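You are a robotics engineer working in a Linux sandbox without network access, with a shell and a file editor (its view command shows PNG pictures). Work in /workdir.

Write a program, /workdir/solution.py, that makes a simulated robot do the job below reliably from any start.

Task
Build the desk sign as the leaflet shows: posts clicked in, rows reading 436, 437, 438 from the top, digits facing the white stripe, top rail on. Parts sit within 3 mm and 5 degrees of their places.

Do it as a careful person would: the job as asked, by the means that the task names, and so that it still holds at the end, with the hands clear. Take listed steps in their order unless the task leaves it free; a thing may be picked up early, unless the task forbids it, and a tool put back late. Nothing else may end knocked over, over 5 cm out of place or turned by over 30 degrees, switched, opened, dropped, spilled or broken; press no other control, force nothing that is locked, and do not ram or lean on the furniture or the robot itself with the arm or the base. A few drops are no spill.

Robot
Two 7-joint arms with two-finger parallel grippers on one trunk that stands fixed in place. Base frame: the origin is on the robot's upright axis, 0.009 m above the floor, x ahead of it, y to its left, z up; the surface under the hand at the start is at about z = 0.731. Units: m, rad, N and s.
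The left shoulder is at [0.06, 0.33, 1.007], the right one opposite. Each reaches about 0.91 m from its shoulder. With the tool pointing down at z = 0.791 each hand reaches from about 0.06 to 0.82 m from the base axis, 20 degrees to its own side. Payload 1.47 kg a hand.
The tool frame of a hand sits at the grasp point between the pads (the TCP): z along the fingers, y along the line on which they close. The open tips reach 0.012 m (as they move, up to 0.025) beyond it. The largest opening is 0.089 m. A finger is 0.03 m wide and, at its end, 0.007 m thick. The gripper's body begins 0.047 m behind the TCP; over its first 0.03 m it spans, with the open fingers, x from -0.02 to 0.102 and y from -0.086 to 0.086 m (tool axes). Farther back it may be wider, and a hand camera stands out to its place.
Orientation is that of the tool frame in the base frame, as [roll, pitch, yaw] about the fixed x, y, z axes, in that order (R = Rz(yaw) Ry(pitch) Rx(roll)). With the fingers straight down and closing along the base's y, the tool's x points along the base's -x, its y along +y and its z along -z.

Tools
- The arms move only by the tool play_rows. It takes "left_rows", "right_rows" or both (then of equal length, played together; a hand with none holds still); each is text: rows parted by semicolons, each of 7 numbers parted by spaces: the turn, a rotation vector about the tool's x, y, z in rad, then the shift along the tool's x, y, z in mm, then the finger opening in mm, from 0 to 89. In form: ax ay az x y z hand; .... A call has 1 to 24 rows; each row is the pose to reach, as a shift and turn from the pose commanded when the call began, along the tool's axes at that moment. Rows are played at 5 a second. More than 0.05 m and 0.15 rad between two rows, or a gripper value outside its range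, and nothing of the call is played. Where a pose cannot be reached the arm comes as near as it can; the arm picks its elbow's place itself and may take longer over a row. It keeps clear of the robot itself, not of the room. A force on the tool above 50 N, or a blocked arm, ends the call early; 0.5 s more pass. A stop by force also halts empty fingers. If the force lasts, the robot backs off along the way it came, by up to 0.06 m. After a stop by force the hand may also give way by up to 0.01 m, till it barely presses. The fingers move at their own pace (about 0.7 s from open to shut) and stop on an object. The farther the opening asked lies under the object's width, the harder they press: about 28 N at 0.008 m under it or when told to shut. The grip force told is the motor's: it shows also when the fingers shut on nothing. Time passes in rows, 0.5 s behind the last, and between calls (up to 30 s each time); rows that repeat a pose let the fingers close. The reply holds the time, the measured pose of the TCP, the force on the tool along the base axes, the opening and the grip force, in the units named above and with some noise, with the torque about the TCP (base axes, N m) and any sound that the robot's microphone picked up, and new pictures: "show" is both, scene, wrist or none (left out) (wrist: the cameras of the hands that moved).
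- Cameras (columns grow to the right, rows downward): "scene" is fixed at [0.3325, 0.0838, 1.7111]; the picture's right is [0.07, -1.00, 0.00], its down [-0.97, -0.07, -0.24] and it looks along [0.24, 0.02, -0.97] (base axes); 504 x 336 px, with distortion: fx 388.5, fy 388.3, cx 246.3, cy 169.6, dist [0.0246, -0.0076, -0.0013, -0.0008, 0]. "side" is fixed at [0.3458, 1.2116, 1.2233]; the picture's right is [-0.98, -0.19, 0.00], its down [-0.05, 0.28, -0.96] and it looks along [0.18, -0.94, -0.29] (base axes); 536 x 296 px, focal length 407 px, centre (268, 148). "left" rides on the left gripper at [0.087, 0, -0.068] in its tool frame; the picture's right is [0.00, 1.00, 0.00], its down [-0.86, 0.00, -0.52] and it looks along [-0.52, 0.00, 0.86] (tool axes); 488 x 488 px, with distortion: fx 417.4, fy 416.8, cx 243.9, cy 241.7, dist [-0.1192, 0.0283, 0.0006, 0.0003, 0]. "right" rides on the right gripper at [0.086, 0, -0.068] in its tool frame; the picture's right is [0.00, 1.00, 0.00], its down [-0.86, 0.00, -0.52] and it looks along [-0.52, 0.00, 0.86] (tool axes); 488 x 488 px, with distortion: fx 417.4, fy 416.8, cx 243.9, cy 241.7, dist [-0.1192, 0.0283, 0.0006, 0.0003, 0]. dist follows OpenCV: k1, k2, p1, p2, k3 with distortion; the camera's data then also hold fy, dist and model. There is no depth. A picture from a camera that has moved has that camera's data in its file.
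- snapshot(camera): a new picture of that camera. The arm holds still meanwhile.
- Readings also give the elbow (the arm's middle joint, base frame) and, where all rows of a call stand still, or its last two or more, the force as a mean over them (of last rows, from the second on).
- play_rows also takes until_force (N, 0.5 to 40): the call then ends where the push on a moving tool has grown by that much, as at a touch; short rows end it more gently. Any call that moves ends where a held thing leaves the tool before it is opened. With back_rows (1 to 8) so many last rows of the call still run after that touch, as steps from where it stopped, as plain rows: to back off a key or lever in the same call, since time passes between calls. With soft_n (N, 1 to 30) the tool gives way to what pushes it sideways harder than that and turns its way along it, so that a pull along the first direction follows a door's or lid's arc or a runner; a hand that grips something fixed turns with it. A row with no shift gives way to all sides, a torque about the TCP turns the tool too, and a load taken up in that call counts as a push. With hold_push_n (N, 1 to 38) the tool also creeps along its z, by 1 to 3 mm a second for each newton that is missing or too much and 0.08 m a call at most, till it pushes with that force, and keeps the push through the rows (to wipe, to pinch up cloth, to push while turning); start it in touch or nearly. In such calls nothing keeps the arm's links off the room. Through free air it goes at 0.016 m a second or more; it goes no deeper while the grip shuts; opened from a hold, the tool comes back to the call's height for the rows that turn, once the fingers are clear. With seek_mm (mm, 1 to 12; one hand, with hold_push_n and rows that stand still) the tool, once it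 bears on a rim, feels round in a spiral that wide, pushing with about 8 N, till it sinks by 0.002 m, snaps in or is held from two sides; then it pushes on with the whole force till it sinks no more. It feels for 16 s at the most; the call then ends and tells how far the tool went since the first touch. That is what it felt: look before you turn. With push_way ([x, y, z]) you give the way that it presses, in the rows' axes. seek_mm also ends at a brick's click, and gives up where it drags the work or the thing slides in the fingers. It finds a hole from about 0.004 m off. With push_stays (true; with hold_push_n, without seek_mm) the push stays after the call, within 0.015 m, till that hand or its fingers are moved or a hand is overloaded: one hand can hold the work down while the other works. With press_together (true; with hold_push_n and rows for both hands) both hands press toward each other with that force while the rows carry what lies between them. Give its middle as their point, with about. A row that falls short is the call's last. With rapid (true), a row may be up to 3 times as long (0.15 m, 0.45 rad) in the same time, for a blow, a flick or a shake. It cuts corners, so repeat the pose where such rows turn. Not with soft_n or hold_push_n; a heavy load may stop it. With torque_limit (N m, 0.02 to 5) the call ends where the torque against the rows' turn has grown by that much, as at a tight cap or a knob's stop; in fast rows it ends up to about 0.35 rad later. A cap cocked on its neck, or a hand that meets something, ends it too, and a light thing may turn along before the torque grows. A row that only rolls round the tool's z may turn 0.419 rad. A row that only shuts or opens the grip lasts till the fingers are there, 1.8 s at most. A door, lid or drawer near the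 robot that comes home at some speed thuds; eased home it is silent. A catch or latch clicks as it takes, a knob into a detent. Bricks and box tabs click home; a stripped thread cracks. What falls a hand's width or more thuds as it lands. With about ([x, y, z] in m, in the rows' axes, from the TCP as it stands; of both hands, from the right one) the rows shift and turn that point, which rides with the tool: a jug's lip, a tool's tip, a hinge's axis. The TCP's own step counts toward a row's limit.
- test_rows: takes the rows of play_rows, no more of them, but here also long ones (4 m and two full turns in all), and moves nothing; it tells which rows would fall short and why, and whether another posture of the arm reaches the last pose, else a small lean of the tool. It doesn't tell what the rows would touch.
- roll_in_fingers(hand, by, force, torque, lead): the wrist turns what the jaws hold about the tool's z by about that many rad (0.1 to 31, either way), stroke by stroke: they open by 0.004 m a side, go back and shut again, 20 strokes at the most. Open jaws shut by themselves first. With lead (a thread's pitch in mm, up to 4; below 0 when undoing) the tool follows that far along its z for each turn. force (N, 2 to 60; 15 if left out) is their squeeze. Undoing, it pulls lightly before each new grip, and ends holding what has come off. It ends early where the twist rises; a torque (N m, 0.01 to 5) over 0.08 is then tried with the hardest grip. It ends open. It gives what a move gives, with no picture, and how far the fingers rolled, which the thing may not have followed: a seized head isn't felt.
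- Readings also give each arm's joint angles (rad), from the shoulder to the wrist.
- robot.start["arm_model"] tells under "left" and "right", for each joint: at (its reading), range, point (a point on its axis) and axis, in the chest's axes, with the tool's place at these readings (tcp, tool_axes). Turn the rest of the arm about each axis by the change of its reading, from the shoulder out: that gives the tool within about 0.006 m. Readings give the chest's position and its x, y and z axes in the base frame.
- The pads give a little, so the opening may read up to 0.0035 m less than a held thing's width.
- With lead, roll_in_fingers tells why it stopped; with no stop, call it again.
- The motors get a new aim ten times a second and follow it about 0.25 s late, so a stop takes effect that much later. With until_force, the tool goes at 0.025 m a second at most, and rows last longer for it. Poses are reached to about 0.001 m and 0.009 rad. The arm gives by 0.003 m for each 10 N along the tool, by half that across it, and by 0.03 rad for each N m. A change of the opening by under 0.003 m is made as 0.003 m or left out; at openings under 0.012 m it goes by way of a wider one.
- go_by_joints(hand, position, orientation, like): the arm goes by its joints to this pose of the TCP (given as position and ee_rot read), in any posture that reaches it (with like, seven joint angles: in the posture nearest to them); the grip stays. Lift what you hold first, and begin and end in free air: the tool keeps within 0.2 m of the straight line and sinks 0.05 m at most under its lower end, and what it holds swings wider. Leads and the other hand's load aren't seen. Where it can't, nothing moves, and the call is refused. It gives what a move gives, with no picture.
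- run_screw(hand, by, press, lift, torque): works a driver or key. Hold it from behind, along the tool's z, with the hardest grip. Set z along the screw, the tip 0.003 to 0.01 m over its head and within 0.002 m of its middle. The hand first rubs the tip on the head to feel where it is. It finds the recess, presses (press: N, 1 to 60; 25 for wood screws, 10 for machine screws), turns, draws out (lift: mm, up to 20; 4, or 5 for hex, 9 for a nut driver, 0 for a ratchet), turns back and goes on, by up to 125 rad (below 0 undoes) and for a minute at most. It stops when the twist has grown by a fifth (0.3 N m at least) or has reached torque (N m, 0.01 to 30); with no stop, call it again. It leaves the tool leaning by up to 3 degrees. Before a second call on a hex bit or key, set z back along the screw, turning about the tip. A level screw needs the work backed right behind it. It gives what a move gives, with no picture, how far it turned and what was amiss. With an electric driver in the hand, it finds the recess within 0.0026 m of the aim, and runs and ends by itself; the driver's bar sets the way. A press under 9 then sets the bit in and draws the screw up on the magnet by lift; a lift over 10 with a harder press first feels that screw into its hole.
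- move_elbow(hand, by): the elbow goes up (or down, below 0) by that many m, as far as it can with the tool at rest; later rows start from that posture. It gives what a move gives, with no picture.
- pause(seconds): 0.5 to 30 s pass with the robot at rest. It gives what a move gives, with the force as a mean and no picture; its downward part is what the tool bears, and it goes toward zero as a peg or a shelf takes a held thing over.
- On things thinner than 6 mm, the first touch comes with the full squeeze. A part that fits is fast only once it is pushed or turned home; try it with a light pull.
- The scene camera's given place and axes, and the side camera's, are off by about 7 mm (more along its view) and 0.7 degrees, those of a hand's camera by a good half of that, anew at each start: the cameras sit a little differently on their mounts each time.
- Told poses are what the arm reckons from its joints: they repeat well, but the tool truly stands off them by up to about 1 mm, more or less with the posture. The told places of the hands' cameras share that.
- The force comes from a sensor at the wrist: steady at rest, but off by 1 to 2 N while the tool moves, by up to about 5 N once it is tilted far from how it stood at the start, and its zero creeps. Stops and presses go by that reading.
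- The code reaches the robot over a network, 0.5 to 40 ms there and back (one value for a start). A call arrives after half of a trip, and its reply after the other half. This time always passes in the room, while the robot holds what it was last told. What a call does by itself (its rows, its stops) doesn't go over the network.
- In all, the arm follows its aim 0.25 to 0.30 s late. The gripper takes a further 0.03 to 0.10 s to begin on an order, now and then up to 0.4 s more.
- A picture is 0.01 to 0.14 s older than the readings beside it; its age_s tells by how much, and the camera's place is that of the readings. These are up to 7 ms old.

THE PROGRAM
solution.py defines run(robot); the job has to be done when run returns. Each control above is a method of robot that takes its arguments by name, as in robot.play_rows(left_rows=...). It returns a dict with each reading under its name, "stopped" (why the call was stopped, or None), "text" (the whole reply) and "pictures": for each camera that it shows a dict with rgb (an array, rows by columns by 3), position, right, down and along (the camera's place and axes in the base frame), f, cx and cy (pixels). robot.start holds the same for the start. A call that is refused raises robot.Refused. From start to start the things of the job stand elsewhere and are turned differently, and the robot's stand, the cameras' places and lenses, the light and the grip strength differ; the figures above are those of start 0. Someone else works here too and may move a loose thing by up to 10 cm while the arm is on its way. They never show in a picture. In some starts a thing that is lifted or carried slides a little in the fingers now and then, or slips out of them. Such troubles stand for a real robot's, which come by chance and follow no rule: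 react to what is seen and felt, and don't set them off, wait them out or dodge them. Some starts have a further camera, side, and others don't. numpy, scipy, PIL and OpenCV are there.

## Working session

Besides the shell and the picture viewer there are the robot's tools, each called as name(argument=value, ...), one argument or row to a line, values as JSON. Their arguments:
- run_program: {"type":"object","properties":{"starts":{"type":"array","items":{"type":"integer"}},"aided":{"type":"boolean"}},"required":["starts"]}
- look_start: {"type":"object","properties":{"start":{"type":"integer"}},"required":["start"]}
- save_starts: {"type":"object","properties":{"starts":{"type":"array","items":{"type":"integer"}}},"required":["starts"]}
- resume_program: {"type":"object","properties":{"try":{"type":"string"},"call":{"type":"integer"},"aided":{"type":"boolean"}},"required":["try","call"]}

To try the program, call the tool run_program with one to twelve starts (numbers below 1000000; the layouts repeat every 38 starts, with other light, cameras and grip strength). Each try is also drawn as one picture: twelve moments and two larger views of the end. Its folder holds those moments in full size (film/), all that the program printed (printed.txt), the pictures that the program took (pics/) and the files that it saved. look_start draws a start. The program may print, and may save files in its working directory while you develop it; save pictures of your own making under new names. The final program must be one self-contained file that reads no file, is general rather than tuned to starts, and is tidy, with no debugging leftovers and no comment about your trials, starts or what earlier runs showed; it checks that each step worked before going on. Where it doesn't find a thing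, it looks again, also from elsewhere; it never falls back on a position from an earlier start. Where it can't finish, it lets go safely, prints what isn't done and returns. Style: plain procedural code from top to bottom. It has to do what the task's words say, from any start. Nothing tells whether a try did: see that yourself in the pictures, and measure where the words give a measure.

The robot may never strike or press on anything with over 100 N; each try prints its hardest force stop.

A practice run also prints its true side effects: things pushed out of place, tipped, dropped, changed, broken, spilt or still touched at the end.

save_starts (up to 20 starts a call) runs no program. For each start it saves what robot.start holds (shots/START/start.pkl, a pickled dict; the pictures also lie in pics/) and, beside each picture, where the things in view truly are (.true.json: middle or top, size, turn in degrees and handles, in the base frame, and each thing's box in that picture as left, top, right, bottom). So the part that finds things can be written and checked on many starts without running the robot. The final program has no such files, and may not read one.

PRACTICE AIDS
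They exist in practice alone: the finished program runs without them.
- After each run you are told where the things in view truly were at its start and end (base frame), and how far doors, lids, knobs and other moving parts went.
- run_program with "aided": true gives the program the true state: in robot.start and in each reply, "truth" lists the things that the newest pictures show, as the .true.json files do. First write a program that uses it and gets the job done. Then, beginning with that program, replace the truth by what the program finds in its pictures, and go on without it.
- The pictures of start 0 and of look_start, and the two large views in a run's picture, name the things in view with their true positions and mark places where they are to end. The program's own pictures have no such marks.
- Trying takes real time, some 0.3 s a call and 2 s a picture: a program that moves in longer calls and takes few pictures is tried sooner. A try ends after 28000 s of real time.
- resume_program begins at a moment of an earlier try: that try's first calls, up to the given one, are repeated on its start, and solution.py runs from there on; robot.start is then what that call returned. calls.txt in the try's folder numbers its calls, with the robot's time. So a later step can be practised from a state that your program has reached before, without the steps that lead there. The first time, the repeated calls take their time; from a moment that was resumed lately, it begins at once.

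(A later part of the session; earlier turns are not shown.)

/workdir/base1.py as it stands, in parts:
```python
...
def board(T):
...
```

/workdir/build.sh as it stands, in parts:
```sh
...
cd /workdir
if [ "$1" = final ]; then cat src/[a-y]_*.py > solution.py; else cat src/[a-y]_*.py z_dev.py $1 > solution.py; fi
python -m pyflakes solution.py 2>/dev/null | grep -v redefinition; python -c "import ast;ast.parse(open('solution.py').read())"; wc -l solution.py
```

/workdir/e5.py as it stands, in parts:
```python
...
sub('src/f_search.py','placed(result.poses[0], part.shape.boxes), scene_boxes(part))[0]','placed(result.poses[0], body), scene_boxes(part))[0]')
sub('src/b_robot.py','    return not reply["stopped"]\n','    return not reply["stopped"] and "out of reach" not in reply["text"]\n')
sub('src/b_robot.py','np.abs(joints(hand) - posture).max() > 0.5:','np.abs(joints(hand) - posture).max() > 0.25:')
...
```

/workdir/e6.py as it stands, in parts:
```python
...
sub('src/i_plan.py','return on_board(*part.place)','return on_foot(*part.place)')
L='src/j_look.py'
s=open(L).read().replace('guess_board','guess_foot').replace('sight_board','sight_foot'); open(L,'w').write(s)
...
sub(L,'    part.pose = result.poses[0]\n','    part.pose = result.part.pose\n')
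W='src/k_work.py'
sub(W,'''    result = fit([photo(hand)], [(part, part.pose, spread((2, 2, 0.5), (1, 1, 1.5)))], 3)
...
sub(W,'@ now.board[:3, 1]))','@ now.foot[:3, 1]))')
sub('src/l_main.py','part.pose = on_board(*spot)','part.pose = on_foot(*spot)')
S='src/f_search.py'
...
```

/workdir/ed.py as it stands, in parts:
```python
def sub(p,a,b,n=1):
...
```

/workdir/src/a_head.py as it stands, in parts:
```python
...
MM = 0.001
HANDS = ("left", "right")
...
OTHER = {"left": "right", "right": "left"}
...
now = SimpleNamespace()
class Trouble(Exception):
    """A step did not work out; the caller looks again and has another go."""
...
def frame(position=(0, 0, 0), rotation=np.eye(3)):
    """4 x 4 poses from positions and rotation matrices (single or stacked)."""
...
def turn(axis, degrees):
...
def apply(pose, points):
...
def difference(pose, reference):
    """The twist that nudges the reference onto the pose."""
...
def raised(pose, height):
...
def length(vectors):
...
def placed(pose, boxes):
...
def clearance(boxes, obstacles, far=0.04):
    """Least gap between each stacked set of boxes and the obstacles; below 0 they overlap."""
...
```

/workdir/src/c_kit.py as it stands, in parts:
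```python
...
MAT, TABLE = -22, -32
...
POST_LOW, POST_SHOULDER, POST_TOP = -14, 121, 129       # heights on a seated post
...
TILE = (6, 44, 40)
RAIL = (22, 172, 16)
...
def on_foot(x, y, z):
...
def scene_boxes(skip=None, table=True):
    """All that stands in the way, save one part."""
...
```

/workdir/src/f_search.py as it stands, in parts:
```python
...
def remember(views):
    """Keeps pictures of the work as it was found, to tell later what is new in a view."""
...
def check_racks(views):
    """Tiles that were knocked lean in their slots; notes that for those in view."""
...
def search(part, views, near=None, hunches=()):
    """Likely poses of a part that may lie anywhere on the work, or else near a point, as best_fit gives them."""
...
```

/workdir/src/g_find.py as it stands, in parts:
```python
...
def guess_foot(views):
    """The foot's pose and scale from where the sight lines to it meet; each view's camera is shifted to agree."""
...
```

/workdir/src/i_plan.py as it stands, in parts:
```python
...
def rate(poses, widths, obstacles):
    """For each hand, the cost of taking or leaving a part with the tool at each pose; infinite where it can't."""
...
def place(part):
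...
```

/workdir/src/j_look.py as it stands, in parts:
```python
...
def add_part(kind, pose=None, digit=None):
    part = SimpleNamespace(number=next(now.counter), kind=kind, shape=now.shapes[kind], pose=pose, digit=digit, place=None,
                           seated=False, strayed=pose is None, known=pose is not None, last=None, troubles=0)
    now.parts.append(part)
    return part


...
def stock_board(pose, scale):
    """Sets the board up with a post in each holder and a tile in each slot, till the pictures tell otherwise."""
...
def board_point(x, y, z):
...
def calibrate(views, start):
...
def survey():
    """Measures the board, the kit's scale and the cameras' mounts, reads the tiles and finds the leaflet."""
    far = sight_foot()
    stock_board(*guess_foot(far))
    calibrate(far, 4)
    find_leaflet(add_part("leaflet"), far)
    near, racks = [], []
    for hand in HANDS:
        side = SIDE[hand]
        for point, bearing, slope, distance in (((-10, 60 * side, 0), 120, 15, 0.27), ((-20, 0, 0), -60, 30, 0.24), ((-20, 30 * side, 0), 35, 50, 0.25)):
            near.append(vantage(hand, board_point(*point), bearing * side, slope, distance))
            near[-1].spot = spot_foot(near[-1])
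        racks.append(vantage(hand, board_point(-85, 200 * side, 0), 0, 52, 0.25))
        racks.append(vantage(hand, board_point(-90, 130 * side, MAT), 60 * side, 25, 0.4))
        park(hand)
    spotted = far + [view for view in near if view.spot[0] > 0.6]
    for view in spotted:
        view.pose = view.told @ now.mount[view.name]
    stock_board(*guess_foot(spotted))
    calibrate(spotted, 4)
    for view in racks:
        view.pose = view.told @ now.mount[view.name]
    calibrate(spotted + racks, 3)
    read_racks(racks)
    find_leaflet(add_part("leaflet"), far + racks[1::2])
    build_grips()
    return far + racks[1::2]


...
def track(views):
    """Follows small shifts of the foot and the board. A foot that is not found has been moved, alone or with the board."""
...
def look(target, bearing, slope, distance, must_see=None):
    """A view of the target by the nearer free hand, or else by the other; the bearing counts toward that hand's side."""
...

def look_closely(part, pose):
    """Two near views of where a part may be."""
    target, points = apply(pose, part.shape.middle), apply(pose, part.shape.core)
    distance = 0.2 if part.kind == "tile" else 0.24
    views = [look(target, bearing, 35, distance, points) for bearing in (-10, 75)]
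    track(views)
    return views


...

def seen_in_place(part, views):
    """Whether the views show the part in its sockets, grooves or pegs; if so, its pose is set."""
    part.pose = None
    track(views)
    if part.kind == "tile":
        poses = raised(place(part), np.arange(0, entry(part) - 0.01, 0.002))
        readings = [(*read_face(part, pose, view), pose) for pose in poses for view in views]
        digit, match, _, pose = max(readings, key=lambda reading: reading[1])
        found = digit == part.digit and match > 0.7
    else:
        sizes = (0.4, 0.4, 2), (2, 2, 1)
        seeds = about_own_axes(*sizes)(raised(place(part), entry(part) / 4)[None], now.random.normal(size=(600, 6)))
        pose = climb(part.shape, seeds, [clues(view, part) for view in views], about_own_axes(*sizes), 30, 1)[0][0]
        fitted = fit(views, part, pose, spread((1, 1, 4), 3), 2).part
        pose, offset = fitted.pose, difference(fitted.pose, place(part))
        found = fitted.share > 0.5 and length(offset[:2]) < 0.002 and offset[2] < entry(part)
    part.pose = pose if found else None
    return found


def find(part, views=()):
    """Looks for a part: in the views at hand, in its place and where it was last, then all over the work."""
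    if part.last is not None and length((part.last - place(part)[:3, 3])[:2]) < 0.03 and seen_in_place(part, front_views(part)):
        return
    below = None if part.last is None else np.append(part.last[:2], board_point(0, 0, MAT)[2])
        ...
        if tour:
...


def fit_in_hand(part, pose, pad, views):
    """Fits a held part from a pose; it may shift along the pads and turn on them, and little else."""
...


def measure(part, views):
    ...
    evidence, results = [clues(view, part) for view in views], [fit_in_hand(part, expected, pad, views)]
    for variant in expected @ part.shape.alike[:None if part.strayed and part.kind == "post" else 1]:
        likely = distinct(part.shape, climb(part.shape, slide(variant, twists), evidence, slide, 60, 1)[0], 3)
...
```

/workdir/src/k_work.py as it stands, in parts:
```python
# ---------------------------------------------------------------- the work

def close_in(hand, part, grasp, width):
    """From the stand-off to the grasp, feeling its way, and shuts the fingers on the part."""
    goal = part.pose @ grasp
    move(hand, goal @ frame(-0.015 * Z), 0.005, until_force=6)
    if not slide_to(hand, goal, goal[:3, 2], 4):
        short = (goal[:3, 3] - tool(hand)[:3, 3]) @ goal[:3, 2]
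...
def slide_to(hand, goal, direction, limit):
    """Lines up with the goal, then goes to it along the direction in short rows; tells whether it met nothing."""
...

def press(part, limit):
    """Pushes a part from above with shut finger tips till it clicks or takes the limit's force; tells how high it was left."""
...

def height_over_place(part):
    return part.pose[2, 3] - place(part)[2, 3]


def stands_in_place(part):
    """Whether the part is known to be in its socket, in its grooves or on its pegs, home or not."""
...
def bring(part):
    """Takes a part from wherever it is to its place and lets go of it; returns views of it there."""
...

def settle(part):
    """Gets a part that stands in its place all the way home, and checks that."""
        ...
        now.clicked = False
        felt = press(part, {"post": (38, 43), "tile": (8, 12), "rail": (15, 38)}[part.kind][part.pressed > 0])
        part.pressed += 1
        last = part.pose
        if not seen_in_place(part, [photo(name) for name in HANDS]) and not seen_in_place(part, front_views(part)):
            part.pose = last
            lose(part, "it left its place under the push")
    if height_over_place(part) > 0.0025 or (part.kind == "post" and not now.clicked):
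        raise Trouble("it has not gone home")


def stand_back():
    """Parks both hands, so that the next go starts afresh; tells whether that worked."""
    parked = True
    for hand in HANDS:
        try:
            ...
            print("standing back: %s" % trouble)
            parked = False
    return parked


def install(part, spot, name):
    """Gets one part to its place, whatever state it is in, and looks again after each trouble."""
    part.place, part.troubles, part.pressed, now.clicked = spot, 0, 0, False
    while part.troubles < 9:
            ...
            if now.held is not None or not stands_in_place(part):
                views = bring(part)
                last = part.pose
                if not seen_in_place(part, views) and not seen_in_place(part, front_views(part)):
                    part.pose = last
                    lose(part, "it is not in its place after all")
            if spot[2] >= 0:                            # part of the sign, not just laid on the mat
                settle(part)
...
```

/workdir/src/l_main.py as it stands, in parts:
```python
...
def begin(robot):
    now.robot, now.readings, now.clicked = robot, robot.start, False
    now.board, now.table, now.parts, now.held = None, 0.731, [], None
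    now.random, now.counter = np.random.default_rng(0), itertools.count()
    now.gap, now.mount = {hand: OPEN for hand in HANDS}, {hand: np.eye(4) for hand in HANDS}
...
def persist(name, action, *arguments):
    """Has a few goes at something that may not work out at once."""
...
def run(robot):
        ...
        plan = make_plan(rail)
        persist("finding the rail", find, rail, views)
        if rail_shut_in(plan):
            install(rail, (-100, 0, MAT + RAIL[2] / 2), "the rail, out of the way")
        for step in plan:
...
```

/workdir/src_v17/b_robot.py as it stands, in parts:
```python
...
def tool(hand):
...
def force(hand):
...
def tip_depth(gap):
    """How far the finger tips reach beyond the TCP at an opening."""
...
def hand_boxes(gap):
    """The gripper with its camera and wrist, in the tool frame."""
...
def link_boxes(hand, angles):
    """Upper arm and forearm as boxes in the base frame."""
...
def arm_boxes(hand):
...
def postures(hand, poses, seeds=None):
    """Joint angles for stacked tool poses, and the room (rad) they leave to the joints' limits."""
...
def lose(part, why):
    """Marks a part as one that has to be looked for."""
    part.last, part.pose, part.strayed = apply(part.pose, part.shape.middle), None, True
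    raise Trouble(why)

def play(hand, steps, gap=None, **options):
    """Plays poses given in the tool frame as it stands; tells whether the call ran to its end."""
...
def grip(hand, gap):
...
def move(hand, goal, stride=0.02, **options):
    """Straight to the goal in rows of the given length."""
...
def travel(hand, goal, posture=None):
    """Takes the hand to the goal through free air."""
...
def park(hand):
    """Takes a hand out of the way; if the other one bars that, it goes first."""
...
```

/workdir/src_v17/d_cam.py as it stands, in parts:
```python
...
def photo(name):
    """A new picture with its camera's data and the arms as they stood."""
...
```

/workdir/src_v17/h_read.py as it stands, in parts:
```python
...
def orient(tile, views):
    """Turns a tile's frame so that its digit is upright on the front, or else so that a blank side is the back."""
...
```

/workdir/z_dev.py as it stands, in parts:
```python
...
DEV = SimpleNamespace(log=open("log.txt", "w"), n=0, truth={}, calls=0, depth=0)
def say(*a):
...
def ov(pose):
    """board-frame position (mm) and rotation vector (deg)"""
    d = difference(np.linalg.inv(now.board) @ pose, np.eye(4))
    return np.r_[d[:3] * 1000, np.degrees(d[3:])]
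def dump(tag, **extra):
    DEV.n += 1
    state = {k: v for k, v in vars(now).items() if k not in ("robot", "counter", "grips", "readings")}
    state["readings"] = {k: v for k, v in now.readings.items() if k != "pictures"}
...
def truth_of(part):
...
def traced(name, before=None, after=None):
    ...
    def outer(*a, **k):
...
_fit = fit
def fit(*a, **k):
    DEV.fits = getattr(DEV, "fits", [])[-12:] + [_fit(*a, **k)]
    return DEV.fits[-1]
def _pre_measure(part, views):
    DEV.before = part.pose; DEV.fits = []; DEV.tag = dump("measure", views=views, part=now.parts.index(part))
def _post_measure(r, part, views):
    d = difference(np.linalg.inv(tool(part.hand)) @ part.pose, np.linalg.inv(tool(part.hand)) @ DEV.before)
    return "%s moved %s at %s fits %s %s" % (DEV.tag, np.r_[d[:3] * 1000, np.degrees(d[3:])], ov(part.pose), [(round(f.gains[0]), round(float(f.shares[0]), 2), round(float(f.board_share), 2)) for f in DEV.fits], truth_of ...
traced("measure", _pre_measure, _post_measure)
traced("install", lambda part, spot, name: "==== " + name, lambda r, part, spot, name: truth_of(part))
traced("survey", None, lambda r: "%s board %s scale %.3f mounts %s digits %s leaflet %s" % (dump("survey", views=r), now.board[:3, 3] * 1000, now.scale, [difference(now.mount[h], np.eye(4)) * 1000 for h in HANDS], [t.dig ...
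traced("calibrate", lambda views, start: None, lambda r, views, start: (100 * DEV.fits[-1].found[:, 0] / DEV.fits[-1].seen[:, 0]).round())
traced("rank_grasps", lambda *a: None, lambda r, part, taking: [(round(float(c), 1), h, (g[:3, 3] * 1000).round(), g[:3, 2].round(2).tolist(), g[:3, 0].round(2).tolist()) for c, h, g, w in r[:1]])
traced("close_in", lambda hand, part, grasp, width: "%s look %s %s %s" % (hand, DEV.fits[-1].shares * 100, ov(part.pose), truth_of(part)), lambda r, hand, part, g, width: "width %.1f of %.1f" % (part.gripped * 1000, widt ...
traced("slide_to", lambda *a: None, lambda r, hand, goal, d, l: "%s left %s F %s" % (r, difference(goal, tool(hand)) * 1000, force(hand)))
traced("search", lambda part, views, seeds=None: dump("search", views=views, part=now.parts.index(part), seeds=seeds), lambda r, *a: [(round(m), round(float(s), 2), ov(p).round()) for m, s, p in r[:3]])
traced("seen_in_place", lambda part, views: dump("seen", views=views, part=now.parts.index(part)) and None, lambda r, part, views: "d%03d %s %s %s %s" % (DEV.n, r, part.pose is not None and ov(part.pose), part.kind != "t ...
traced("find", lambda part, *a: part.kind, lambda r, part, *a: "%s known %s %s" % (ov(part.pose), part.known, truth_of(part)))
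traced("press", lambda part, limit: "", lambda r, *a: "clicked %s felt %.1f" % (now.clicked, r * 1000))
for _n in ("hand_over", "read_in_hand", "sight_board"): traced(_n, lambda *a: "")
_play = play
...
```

```bash
cd /workdir && cat > e9.py <<'EOF'
from ed import sub
sub('src/b_robot.py','''    part.last, part.pose, part.strayed = apply(part.pose, part.shape.middle), None, True
''','''    part.last, part.pose, part.strayed = part.pose, None, True
''')
s=open('src/j_look.py').read()
a=s.index('def look_closely'); b=s.index('def seen_in_place')
s=s[:a]+'''def look_round(target, bearings, slope, distance, must_see=None):
    """Views of a target from several sides, in which the foot and the board are checked at once."""
    views = []
    for bearing in bearings:
        try:
            views.append(look(target, bearing, slope, distance, must_see))
        except Trouble as trouble:
            print("looking round: %s" % trouble)
    if len(views) < 2:
        raise Trouble("the cameras can't get at it")
    track(views)
    return views


def front_views(part):
    return look_round(on_foot(0, part.place[1], 60)[:3, 3], (40, -10), 55, 0.25)


def confirm(part, pose):
    """Looks closely at a likely pose and keeps what is found there, if it is the part."""
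    middle = apply(pose, part.shape.middle)
    views = look_round(middle, (-30, 30, 90), 35, 0.2 if part.kind == "tile" else 0.24, apply(pose, part.shape.core))
    check_racks(views)
    merit, share, pose = search(part, views, middle, [pose])[0]
    if share < 0.6 or merit < 10:
        return False
    part.pose, part.known = pose, False
    if part.kind == "tile" and orient(part, views) not in (None, part.digit):
        add_part("tile", part.pose)
        part.pose = None
    return part.pose is not None


'''+s[b:]
a=s.index('def find(part'); b=s.index('def fit_in_hand')
s=s[:a]+'''def spotted(part, views):
    """Whether one of the two likeliest places in these views turns out to hold the part."""
    likely = [pose for merit, _, pose in search(part, views, None, [] if part.last is None else [part.last]) if merit > 0]
    elsewhere = [pose for pose in likely if length((pose - likely[0])[:3, 3]) > 0.03]
    return any(confirm(part, pose) for pose in likely[:1] + elsewhere[:1])


def find(part, views=()):
    """Looks for a part: in the views at hand, in its place and below where it was last, then farther and farther off."""
    if views and spotted(part, views):
        return
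    targets = [board_point(x, y, MAT) for x in (-130, 50) for y in (110, -110, 320, -320)]
    if part.last is not None:
        below = np.append(apply(part.last, part.shape.middle)[:2], targets[0][2])
        if length((below - place(part)[:3, 3])[:2]) < 0.03 and seen_in_place(part, front_views(part)):
            return
        targets = [below] + sorted(targets, key=lambda target: length(target - below))
    for target in targets:
        behind = apply(np.linalg.inv(now.board), target)[0] > 0
        views = look_round(target, (10, 60, 110) if behind else (-30, 30, 90), 18 if behind else 28, 0.34)
        check_racks(views)
        if spotted(part, views):
            return
    part.troubles += 4
    raise Trouble("it is not to be seen")


'''+s[b:]
s=s.replace('''    spotted = far + [view for view in near if view.spot[0] > 0.6]
    for view in spotted:
        view.pose = view.told @ now.mount[view.name]
    stock_board(*guess_foot(spotted))
    calibrate(spotted, 4)
    for view in racks:
        view.pose = view.told @ now.mount[view.name]
    calibrate(spotted + racks, 3)''','''    with_foot = far + [view for view in near if view.spot[0] > 0.6]
    for view in with_foot:
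        view.pose = view.told @ now.mount[view.name]
    stock_board(*guess_foot(with_foot))
    calibrate(with_foot, 4)
    for view in racks:
        view.pose = view.told @ now.mount[view.name]
    calibrate(with_foot + racks, 3)''')
open('src/j_look.py','w').write(s)

s=open('src/k_work.py').read()
a=s.index('def press('); b=s.index('def height_over_place')
s=s[:a]+'''def press(part, limit, stride):
    """Pushes a part from above with the finger tips, stride by stride, till it clicks or takes the limit's force.

    Where the hand has to lean to get there, its fingers stay a little apart, so that a post's peg catches between them.
    """
    top = {"post": POST_TOP, "tile": TILE[2] / 2, "rail": RAIL[2] / 2}[part.kind] * MM * now.scale * Z
    start, end = apply(part.pose, top), apply(place(part), top)
    yaws, leans = np.array(list(itertools.product(range(0, 360, 15), range(-24, 25, 4)))).T
    stances = frame(rotation=now.foot[:3, :3]) @ turn(Z, yaws) @ turn(X, leans) @ turn(Y, 180) @ frame(-tip_depth(0) * Z)
    costs = rate(frame(start + 0.003 * Z) @ stances, 0.0, scene_boxes(part))
    for hand in HANDS:
        costs[hand] += np.abs(leans) / 10 + 0.3 * length(difference(stances, tool(hand))[:, 3:]) + 2 * length(tool(hand)[:2, 3] - start[:2])
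    hand = min(HANDS, key=lambda hand: costs[hand].min())
    if costs[hand].min() == np.inf:
        raise Trouble("no hand can press it")
    stance, now.gap[hand] = stances[costs[hand].argmin()], 0.003 * bool(leans[costs[hand].argmin()])
    poses, other = np.array([frame(end) @ stance, frame(start + 0.06 * Z) @ stance]), arm_boxes(OTHER[hand])
    if min(*clearance(placed(poses, hand_boxes(0)), other), *clearance(link_boxes(hand, postures(hand, poses)[0]), other)) < 0.03:
        park(OTHER[hand])
    travel(hand, frame(start + 0.02 * Z) @ stance)
    grip(hand, now.gap[hand])
    unloaded, pushed = force(hand), np.zeros(3)
    slide_to(hand, frame(end - 0.003 * Z + (start - end) * [1, 1, 0]) @ stance, -Z, 3)
    for _ in range(18):
        load = force(hand) - unloaded
        if now.clicked or load[2] > limit:
            break
        sideways = (((frame(end) @ stance)[:3, 3] - tool(hand)[:3, 3]) * 0.7 + load * 0.25 * MM).clip(-0.0015, 0.0015)
        step = np.append(sideways[:2], -stride)
        pushed += step
        if not play(hand, frame(step @ tool(hand)[:3, :3])[None]):
            pushed[:] = 0
            break
    play(hand, frame(np.outer((0.25, 0.5, 0.75, 1), -pushed) @ tool(hand)[:3, :3]))
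    move(hand, raised(tool(hand), 0.005))
    move(hand, raised(tool(hand), 0.055))


'''+s[b:]
s=s.replace('''        felt = press(part, {"post": (38, 43), "tile": (8, 12), "rail": (15, 38)}[part.kind][part.pressed > 0])
        part.pressed += 1
        last = part.pose
        if not seen_in_place(part, [photo(name) for name in HANDS]) and not seen_in_place(part, front_views(part)):
            part.pose = last
            lose(part, "it left its place under the push")
''','''        press(part, *PUSHES[part.kind][part.pressed])
        part.pressed = True
        check_place(part, [photo(name) for name in HANDS])
''')
s=s.replace('''def settle(part):''','''def check_place(part, views):
    """Makes sure that a part is in its place: by these views, or else by better ones."""
    part.last = part.pose
    if not seen_in_place(part, views) and not seen_in_place(part, front_views(part)):
        part.strayed = True
        raise Trouble("it is not in its place")


def settle(part):''')
s=s.replace('''                views = bring(part)
                last = part.pose
                if not seen_in_place(part, views) and not seen_in_place(part, front_views(part)):
                    part.pose = last
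                    lose(part, "it is not in its place after all")
''','''                check_place(part, bring(part))
''')
s=s.replace('''part.place, part.troubles, part.pressed, now.clicked = spot, 0, 0, False''','''part.place, part.troubles, part.pressed, now.clicked = spot, 0, False, False''')
s=s.replace('''    """Parks both hands, so that the next go starts afresh; tells whether that worked."""
    parked = True
''','''    """Parks both hands, so that the next go starts afresh."""
''').replace('''            parked = False
    return parked
''','')
s=s.replace('''# ---------------------------------------------------------------- the work

''','''# ---------------------------------------------------------------- the work

# The force (N) and the stride (m) of the first push on a part, and of later ones.
PUSHES = {"post": ((38, 0.003), (40, 0.007)), "tile": ((8, 0.003), (12, 0.003)), "rail": ((15, 0.003), (35, 0.003))}


''')
open('src/k_work.py','w').write(s)
sub('src/l_main.py','''    now.board, now.table, now.parts, now.held = None, 0.731, [], None
''','''    now.foot, now.board, now.table, now.parts, now.held, now.album = None, None, 0.731, [], None, []
''')
sub('src/l_main.py','''        persist("finding the rail", find, rail, views)
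''','''        persist("finding the rail", find, rail, views)
        remember(views)
''')
EOF
python e9.py && grep -n "look_closely\|part.last\|\.last" src/*.py; cat bench_search.py | head -60
```

```text
src/b_robot.py:105:    part.last, part.pose, part.strayed = part.pose, None, True
src/j_look.py:192:    likely = [pose for merit, _, pose in search(part, views, None, [] if part.last is None else [part.last]) if merit > 0]
src/j_look.py:202:    if part.last is not None:
src/j_look.py:203:        below = np.append(apply(part.last, part.shape.middle)[:2], targets[0][2])
src/k_work.py:199:    part.last = part.pose
exec(open('dev.py').read())
import os
exec(os.environ.get('PATCH',''))
def word(part): return part.kind if part.kind!='tile' else dict(zip("2345678","two three four five six seven eight".split()))[part.digit]+' tile'
def true_centre(D,part):
    known=[apply(p.pose,p.shape.middle) for p in now.parts if p.pose is not None and p is not part]
    T=[t for t in D['truth'].values() if word(part) in t['name'] and min(length(np.array(known)-t['centre']))>0.008]
    return T[0] if T else None
POSES=pickle.load(open('poses.pkl','rb')) if os.path.exists('poses.pkl') else {}
def case(f):
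    run=os.path.dirname(f); D,V,_=load(run+'/d001'); now.album=[]
    if 'remember' in globals() and 'd002' not in f:
        rail=[p for p in pickle.load(open(glob.glob(run+'/d004*')[0],'rb'))['state']['parts'] if p.kind=='rail']
        now.parts+=rail; remember(V)
    A=now.album; D,V,part=load(f[:-4]); now.album=A
    for g,(k,pose) in POSES.items():
        if os.path.dirname(g)==run and g<f: now.parts[k].pose=pose
    return D,V,part,(D['T'][0] if 'T' in D else true_centre(D,part))
EXTRA=dict(far='016_start0/d030 016_start8/d039 017_start0/d004 017_start0/d034 017_start11/d034 017_start3/d004 017_start3/d005 017_start5/d009 017_start5/d010 017_start5/d011',
 near='016_start0/d031 016_start8/d040 017_start0/d005 017_start0/d006 017_start0/d035 017_start11/d035 017_start11/d003 017_start11/d053')
if __name__=='__main__':
  kinds=sys.argv[1].split(','); mode=sys.argv[2]; ok=n=0; ims=[]; t0=time.time(); line_=[]
  files=sorted(glob.glob('runs/020*/d*_drop.pkl'))+['runs/%s_search.pkl'%x for x in EXTRA[mode].split()] if mode!='first' else sorted(glob.glob('runs/0[12][067]*/d002_search.pkl'))[-26:]
  for f in files:
        if len(sys.argv)>3 and not any(x in f for x in sys.argv[3].split(',')): continue
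        if pickle.load(open(f,'rb'))['state']['parts'][pickle.load(open(f,'rb'))['part']].kind not in kinds: continue
        D,V,part,T=case(f)
        if 'drop' in f: V=V[:2] if mode=='far' else V[2:]
        adopt(fit(V,start=3))
        if mode!='first': check_racks(V)
        r=search(part,V) if mode!='near' else search(part,V,np.array(T['centre'])+np.random.default_rng(n).normal(size=3)*0.005)
        e=[length(apply(p,part.shape.middle)-T['centre'])*1000 for m,s,p in r]
        tilt=np.degrees(np.arccos(abs(r[0][2][2,2]))); tt=min(T['tilt'],180-T['tilt'])
        good=e[0]<(2.5 if mode=='near' else 8) and (mode!='near' or abs(tilt-tt)<5)
        n+=1; ok+=good
        if good: line_.append('%s %.0f/%.2f'%(part.kind[0],r[0][0],r[0][1]))
        if good and mode=='near' and 'drop' in f and os.environ.get('SAVE'):
            P=pickle.load(open('poses.pkl','rb')) if os.path.exists('poses.pkl') else {}; P[f]=POSES[f]=(D['part'],r[0][2]); pickle.dump(P,open('poses.pkl','wb'))
        if not good:
            print(f[5:-4],part.kind,'err %.1f merit %.0f share %.2f tilt %.0f/%d'%(e[0],r[0][0],r[0][1],tilt,tt),'best err %.1f'%min(e),flush=True)
        if not good or len(sys.argv)>3:
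            for v in V[:2]:
                w=110 if mode=='near' and part.kind=='tile' or mode!='near' else 150
                c=project(v,np.array(T['centre'])).clip(w,488-w).astype(int); ims.append(cv2.resize(overlay(v,all_bodies()+[(part.shape,r[0][2])],2,(c[0]-w,c[1]-w,c[0]+w,c[1]+w)),(400,400),interpolation=cv2.INTER_AREA))
  print(' '.join(line_)); print(mode,ok,n,'%.0fs'%((time.time()-t0)/n))
  if ims: sheet(ims[:16],4,'v/%s_%s.png'%(mode,kinds[0]))
```

```bash
cd /workdir && cat > e10.py <<'EOF'
from ed import sub
sub('src/b_robot.py','''    part.last, part.pose, part.strayed = part.pose, None, True
''','''    part.last, part.pose = part.pose, None
''')
sub('src/j_look.py','''seated=False, strayed=pose is None, known''','''seated=False, known''')
sub('src/j_look.py','''None if part.strayed and part.kind == "post" else 1''','''None if part.kind == "post" and not part.known else 1''')
sub('src/k_work.py','''    """Makes sure that a part is in its place: by these views, or else by better ones."""
    part.last = part.pose
    if not seen_in_place(part, views) and not seen_in_place(part, front_views(part)):
        part.strayed = True
        raise Trouble("it is not in its place")
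''','''    """Makes sure that a part is in its place: by these views, or else by looking for it."""
    part.last = part.pose
    if not seen_in_place(part, views):
        find(part)
    if not stands_in_place(part):
        raise Trouble("it is not in its place")
''')
sub('src/j_look.py','''    if views and spotted(part, views):
        return
''','''    now.parts = [other for other in now.parts if other.kind != "tile" or other.digit]
    if views and spotted(part, views):
        return
''')
s=open('z_dev.py').read()
s=s.replace("[(round(f.gains[0]), round(float(f.shares[0]), 2), round(float(f.board_share), 2)) for f in DEV.fits]","[(round(f.part.merit), round(float(f.part.share), 2)) for f in DEV.fits[2:3] + [max(DEV.fits[2:], key=lambda f: f.part.merit)]]")
s=s.replace('''"%s moved %s at %s fits %s %s" % (DEV.tag,''','''"%s foot %s moved %s at %s fits %s %s" % (DEV.tag, (difference(now.foot, DEV.foot0) * [1000, 1000, 1000, 57, 57, 57])[[0, 1, 5]],''')
s=s.replace("np.linalg.inv(now.board) @ pose","np.linalg.inv(now.foot) @ pose")
s=s.replace('''traced("survey", None, lambda r: "%s''','''traced("survey", None, lambda r: setattr(DEV, "foot0", now.foot) or "%s''')
s=s.replace("(100 * DEV.fits[-1].found[:, 0] / DEV.fits[-1].seen[:, 0]).round()","round(DEV.fits[-1].board.share, 2)")
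s=s.replace('''(hand, DEV.fits[-1].shares * 100,''','''(hand, round(DEV.fits[-1].part.share * 100),''')
s=s.replace('''part.kind != "tile" and DEV.fits[-1].shares * 100''','''part.kind != "tile" and round(DEV.fits[-1].part.share * 100)''')
s=s.replace('''lambda part, views, seeds=None: dump("search", views=views, part=now.parts.index(part), seeds=seeds)''','''lambda part, views, near=None, hunches=(): dump("search", views=views, part=now.parts.index(part), near=near, hunches=hunches) + (" far" if near is None else " near")''')
s=s.replace('''traced("press", lambda part, limit: "", lambda r, *a: "clicked %s felt %.1f" % (now.clicked, r * 1000))''','''traced("press", lambda *a: "", lambda r, *a: "clicked %s gaps %s tilts %s" % (now.clicked, list(now.gap.values()), [round(np.degrees(np.arccos(-tool(h)[2, 2]))) for h in HANDS]))''')
s=s.replace('"sight_board"','"sight_foot"')
s=s.replace('''("robot", "counter", "grips", "readings")''','''("robot", "counter", "grips", "readings", "album")''')
s=s.replace('''def fit(*a, **k):
    DEV.fits = getattr(DEV, "fits", [])[-12:] + [_fit(*a, **k)]
''','''def fit(*a, **k):
    DEV.fits = getattr(DEV, "fits", [])[-40:] + [_fit(*a, **k)]
    if len(a[0]) == 1 and len(a) > 1 and DEV.fits[-1].part.share < 0.6: say("weak look", round(DEV.fits[-1].part.share, 2), dump("pick", views=a[0], part=now.parts.index(a[1])))
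''')
s+='''
_check_racks = check_racks
def check_racks(views):
    before = {id(p): p.pose for p in now.parts}; _check_racks(views)
    for p in now.parts:
        if p.pose is not before[id(p)]: say("leaning", p.digit, ov(p.pose), truth_of(p))
'''
open('z_dev.py','w').write(s)
EOF
python e10.py && ./build.sh && grep -n "index(part)" z_dev.py | wc -l; python - <<'EOF'
from types import SimpleNamespace
import numpy as np
a=SimpleNamespace(number=1,p=np.eye(3)); b=SimpleNamespace(number=2,p=np.eye(3))
print([a,b].index(b))
EOF
```

```text
1856 solution.py
3
1
```

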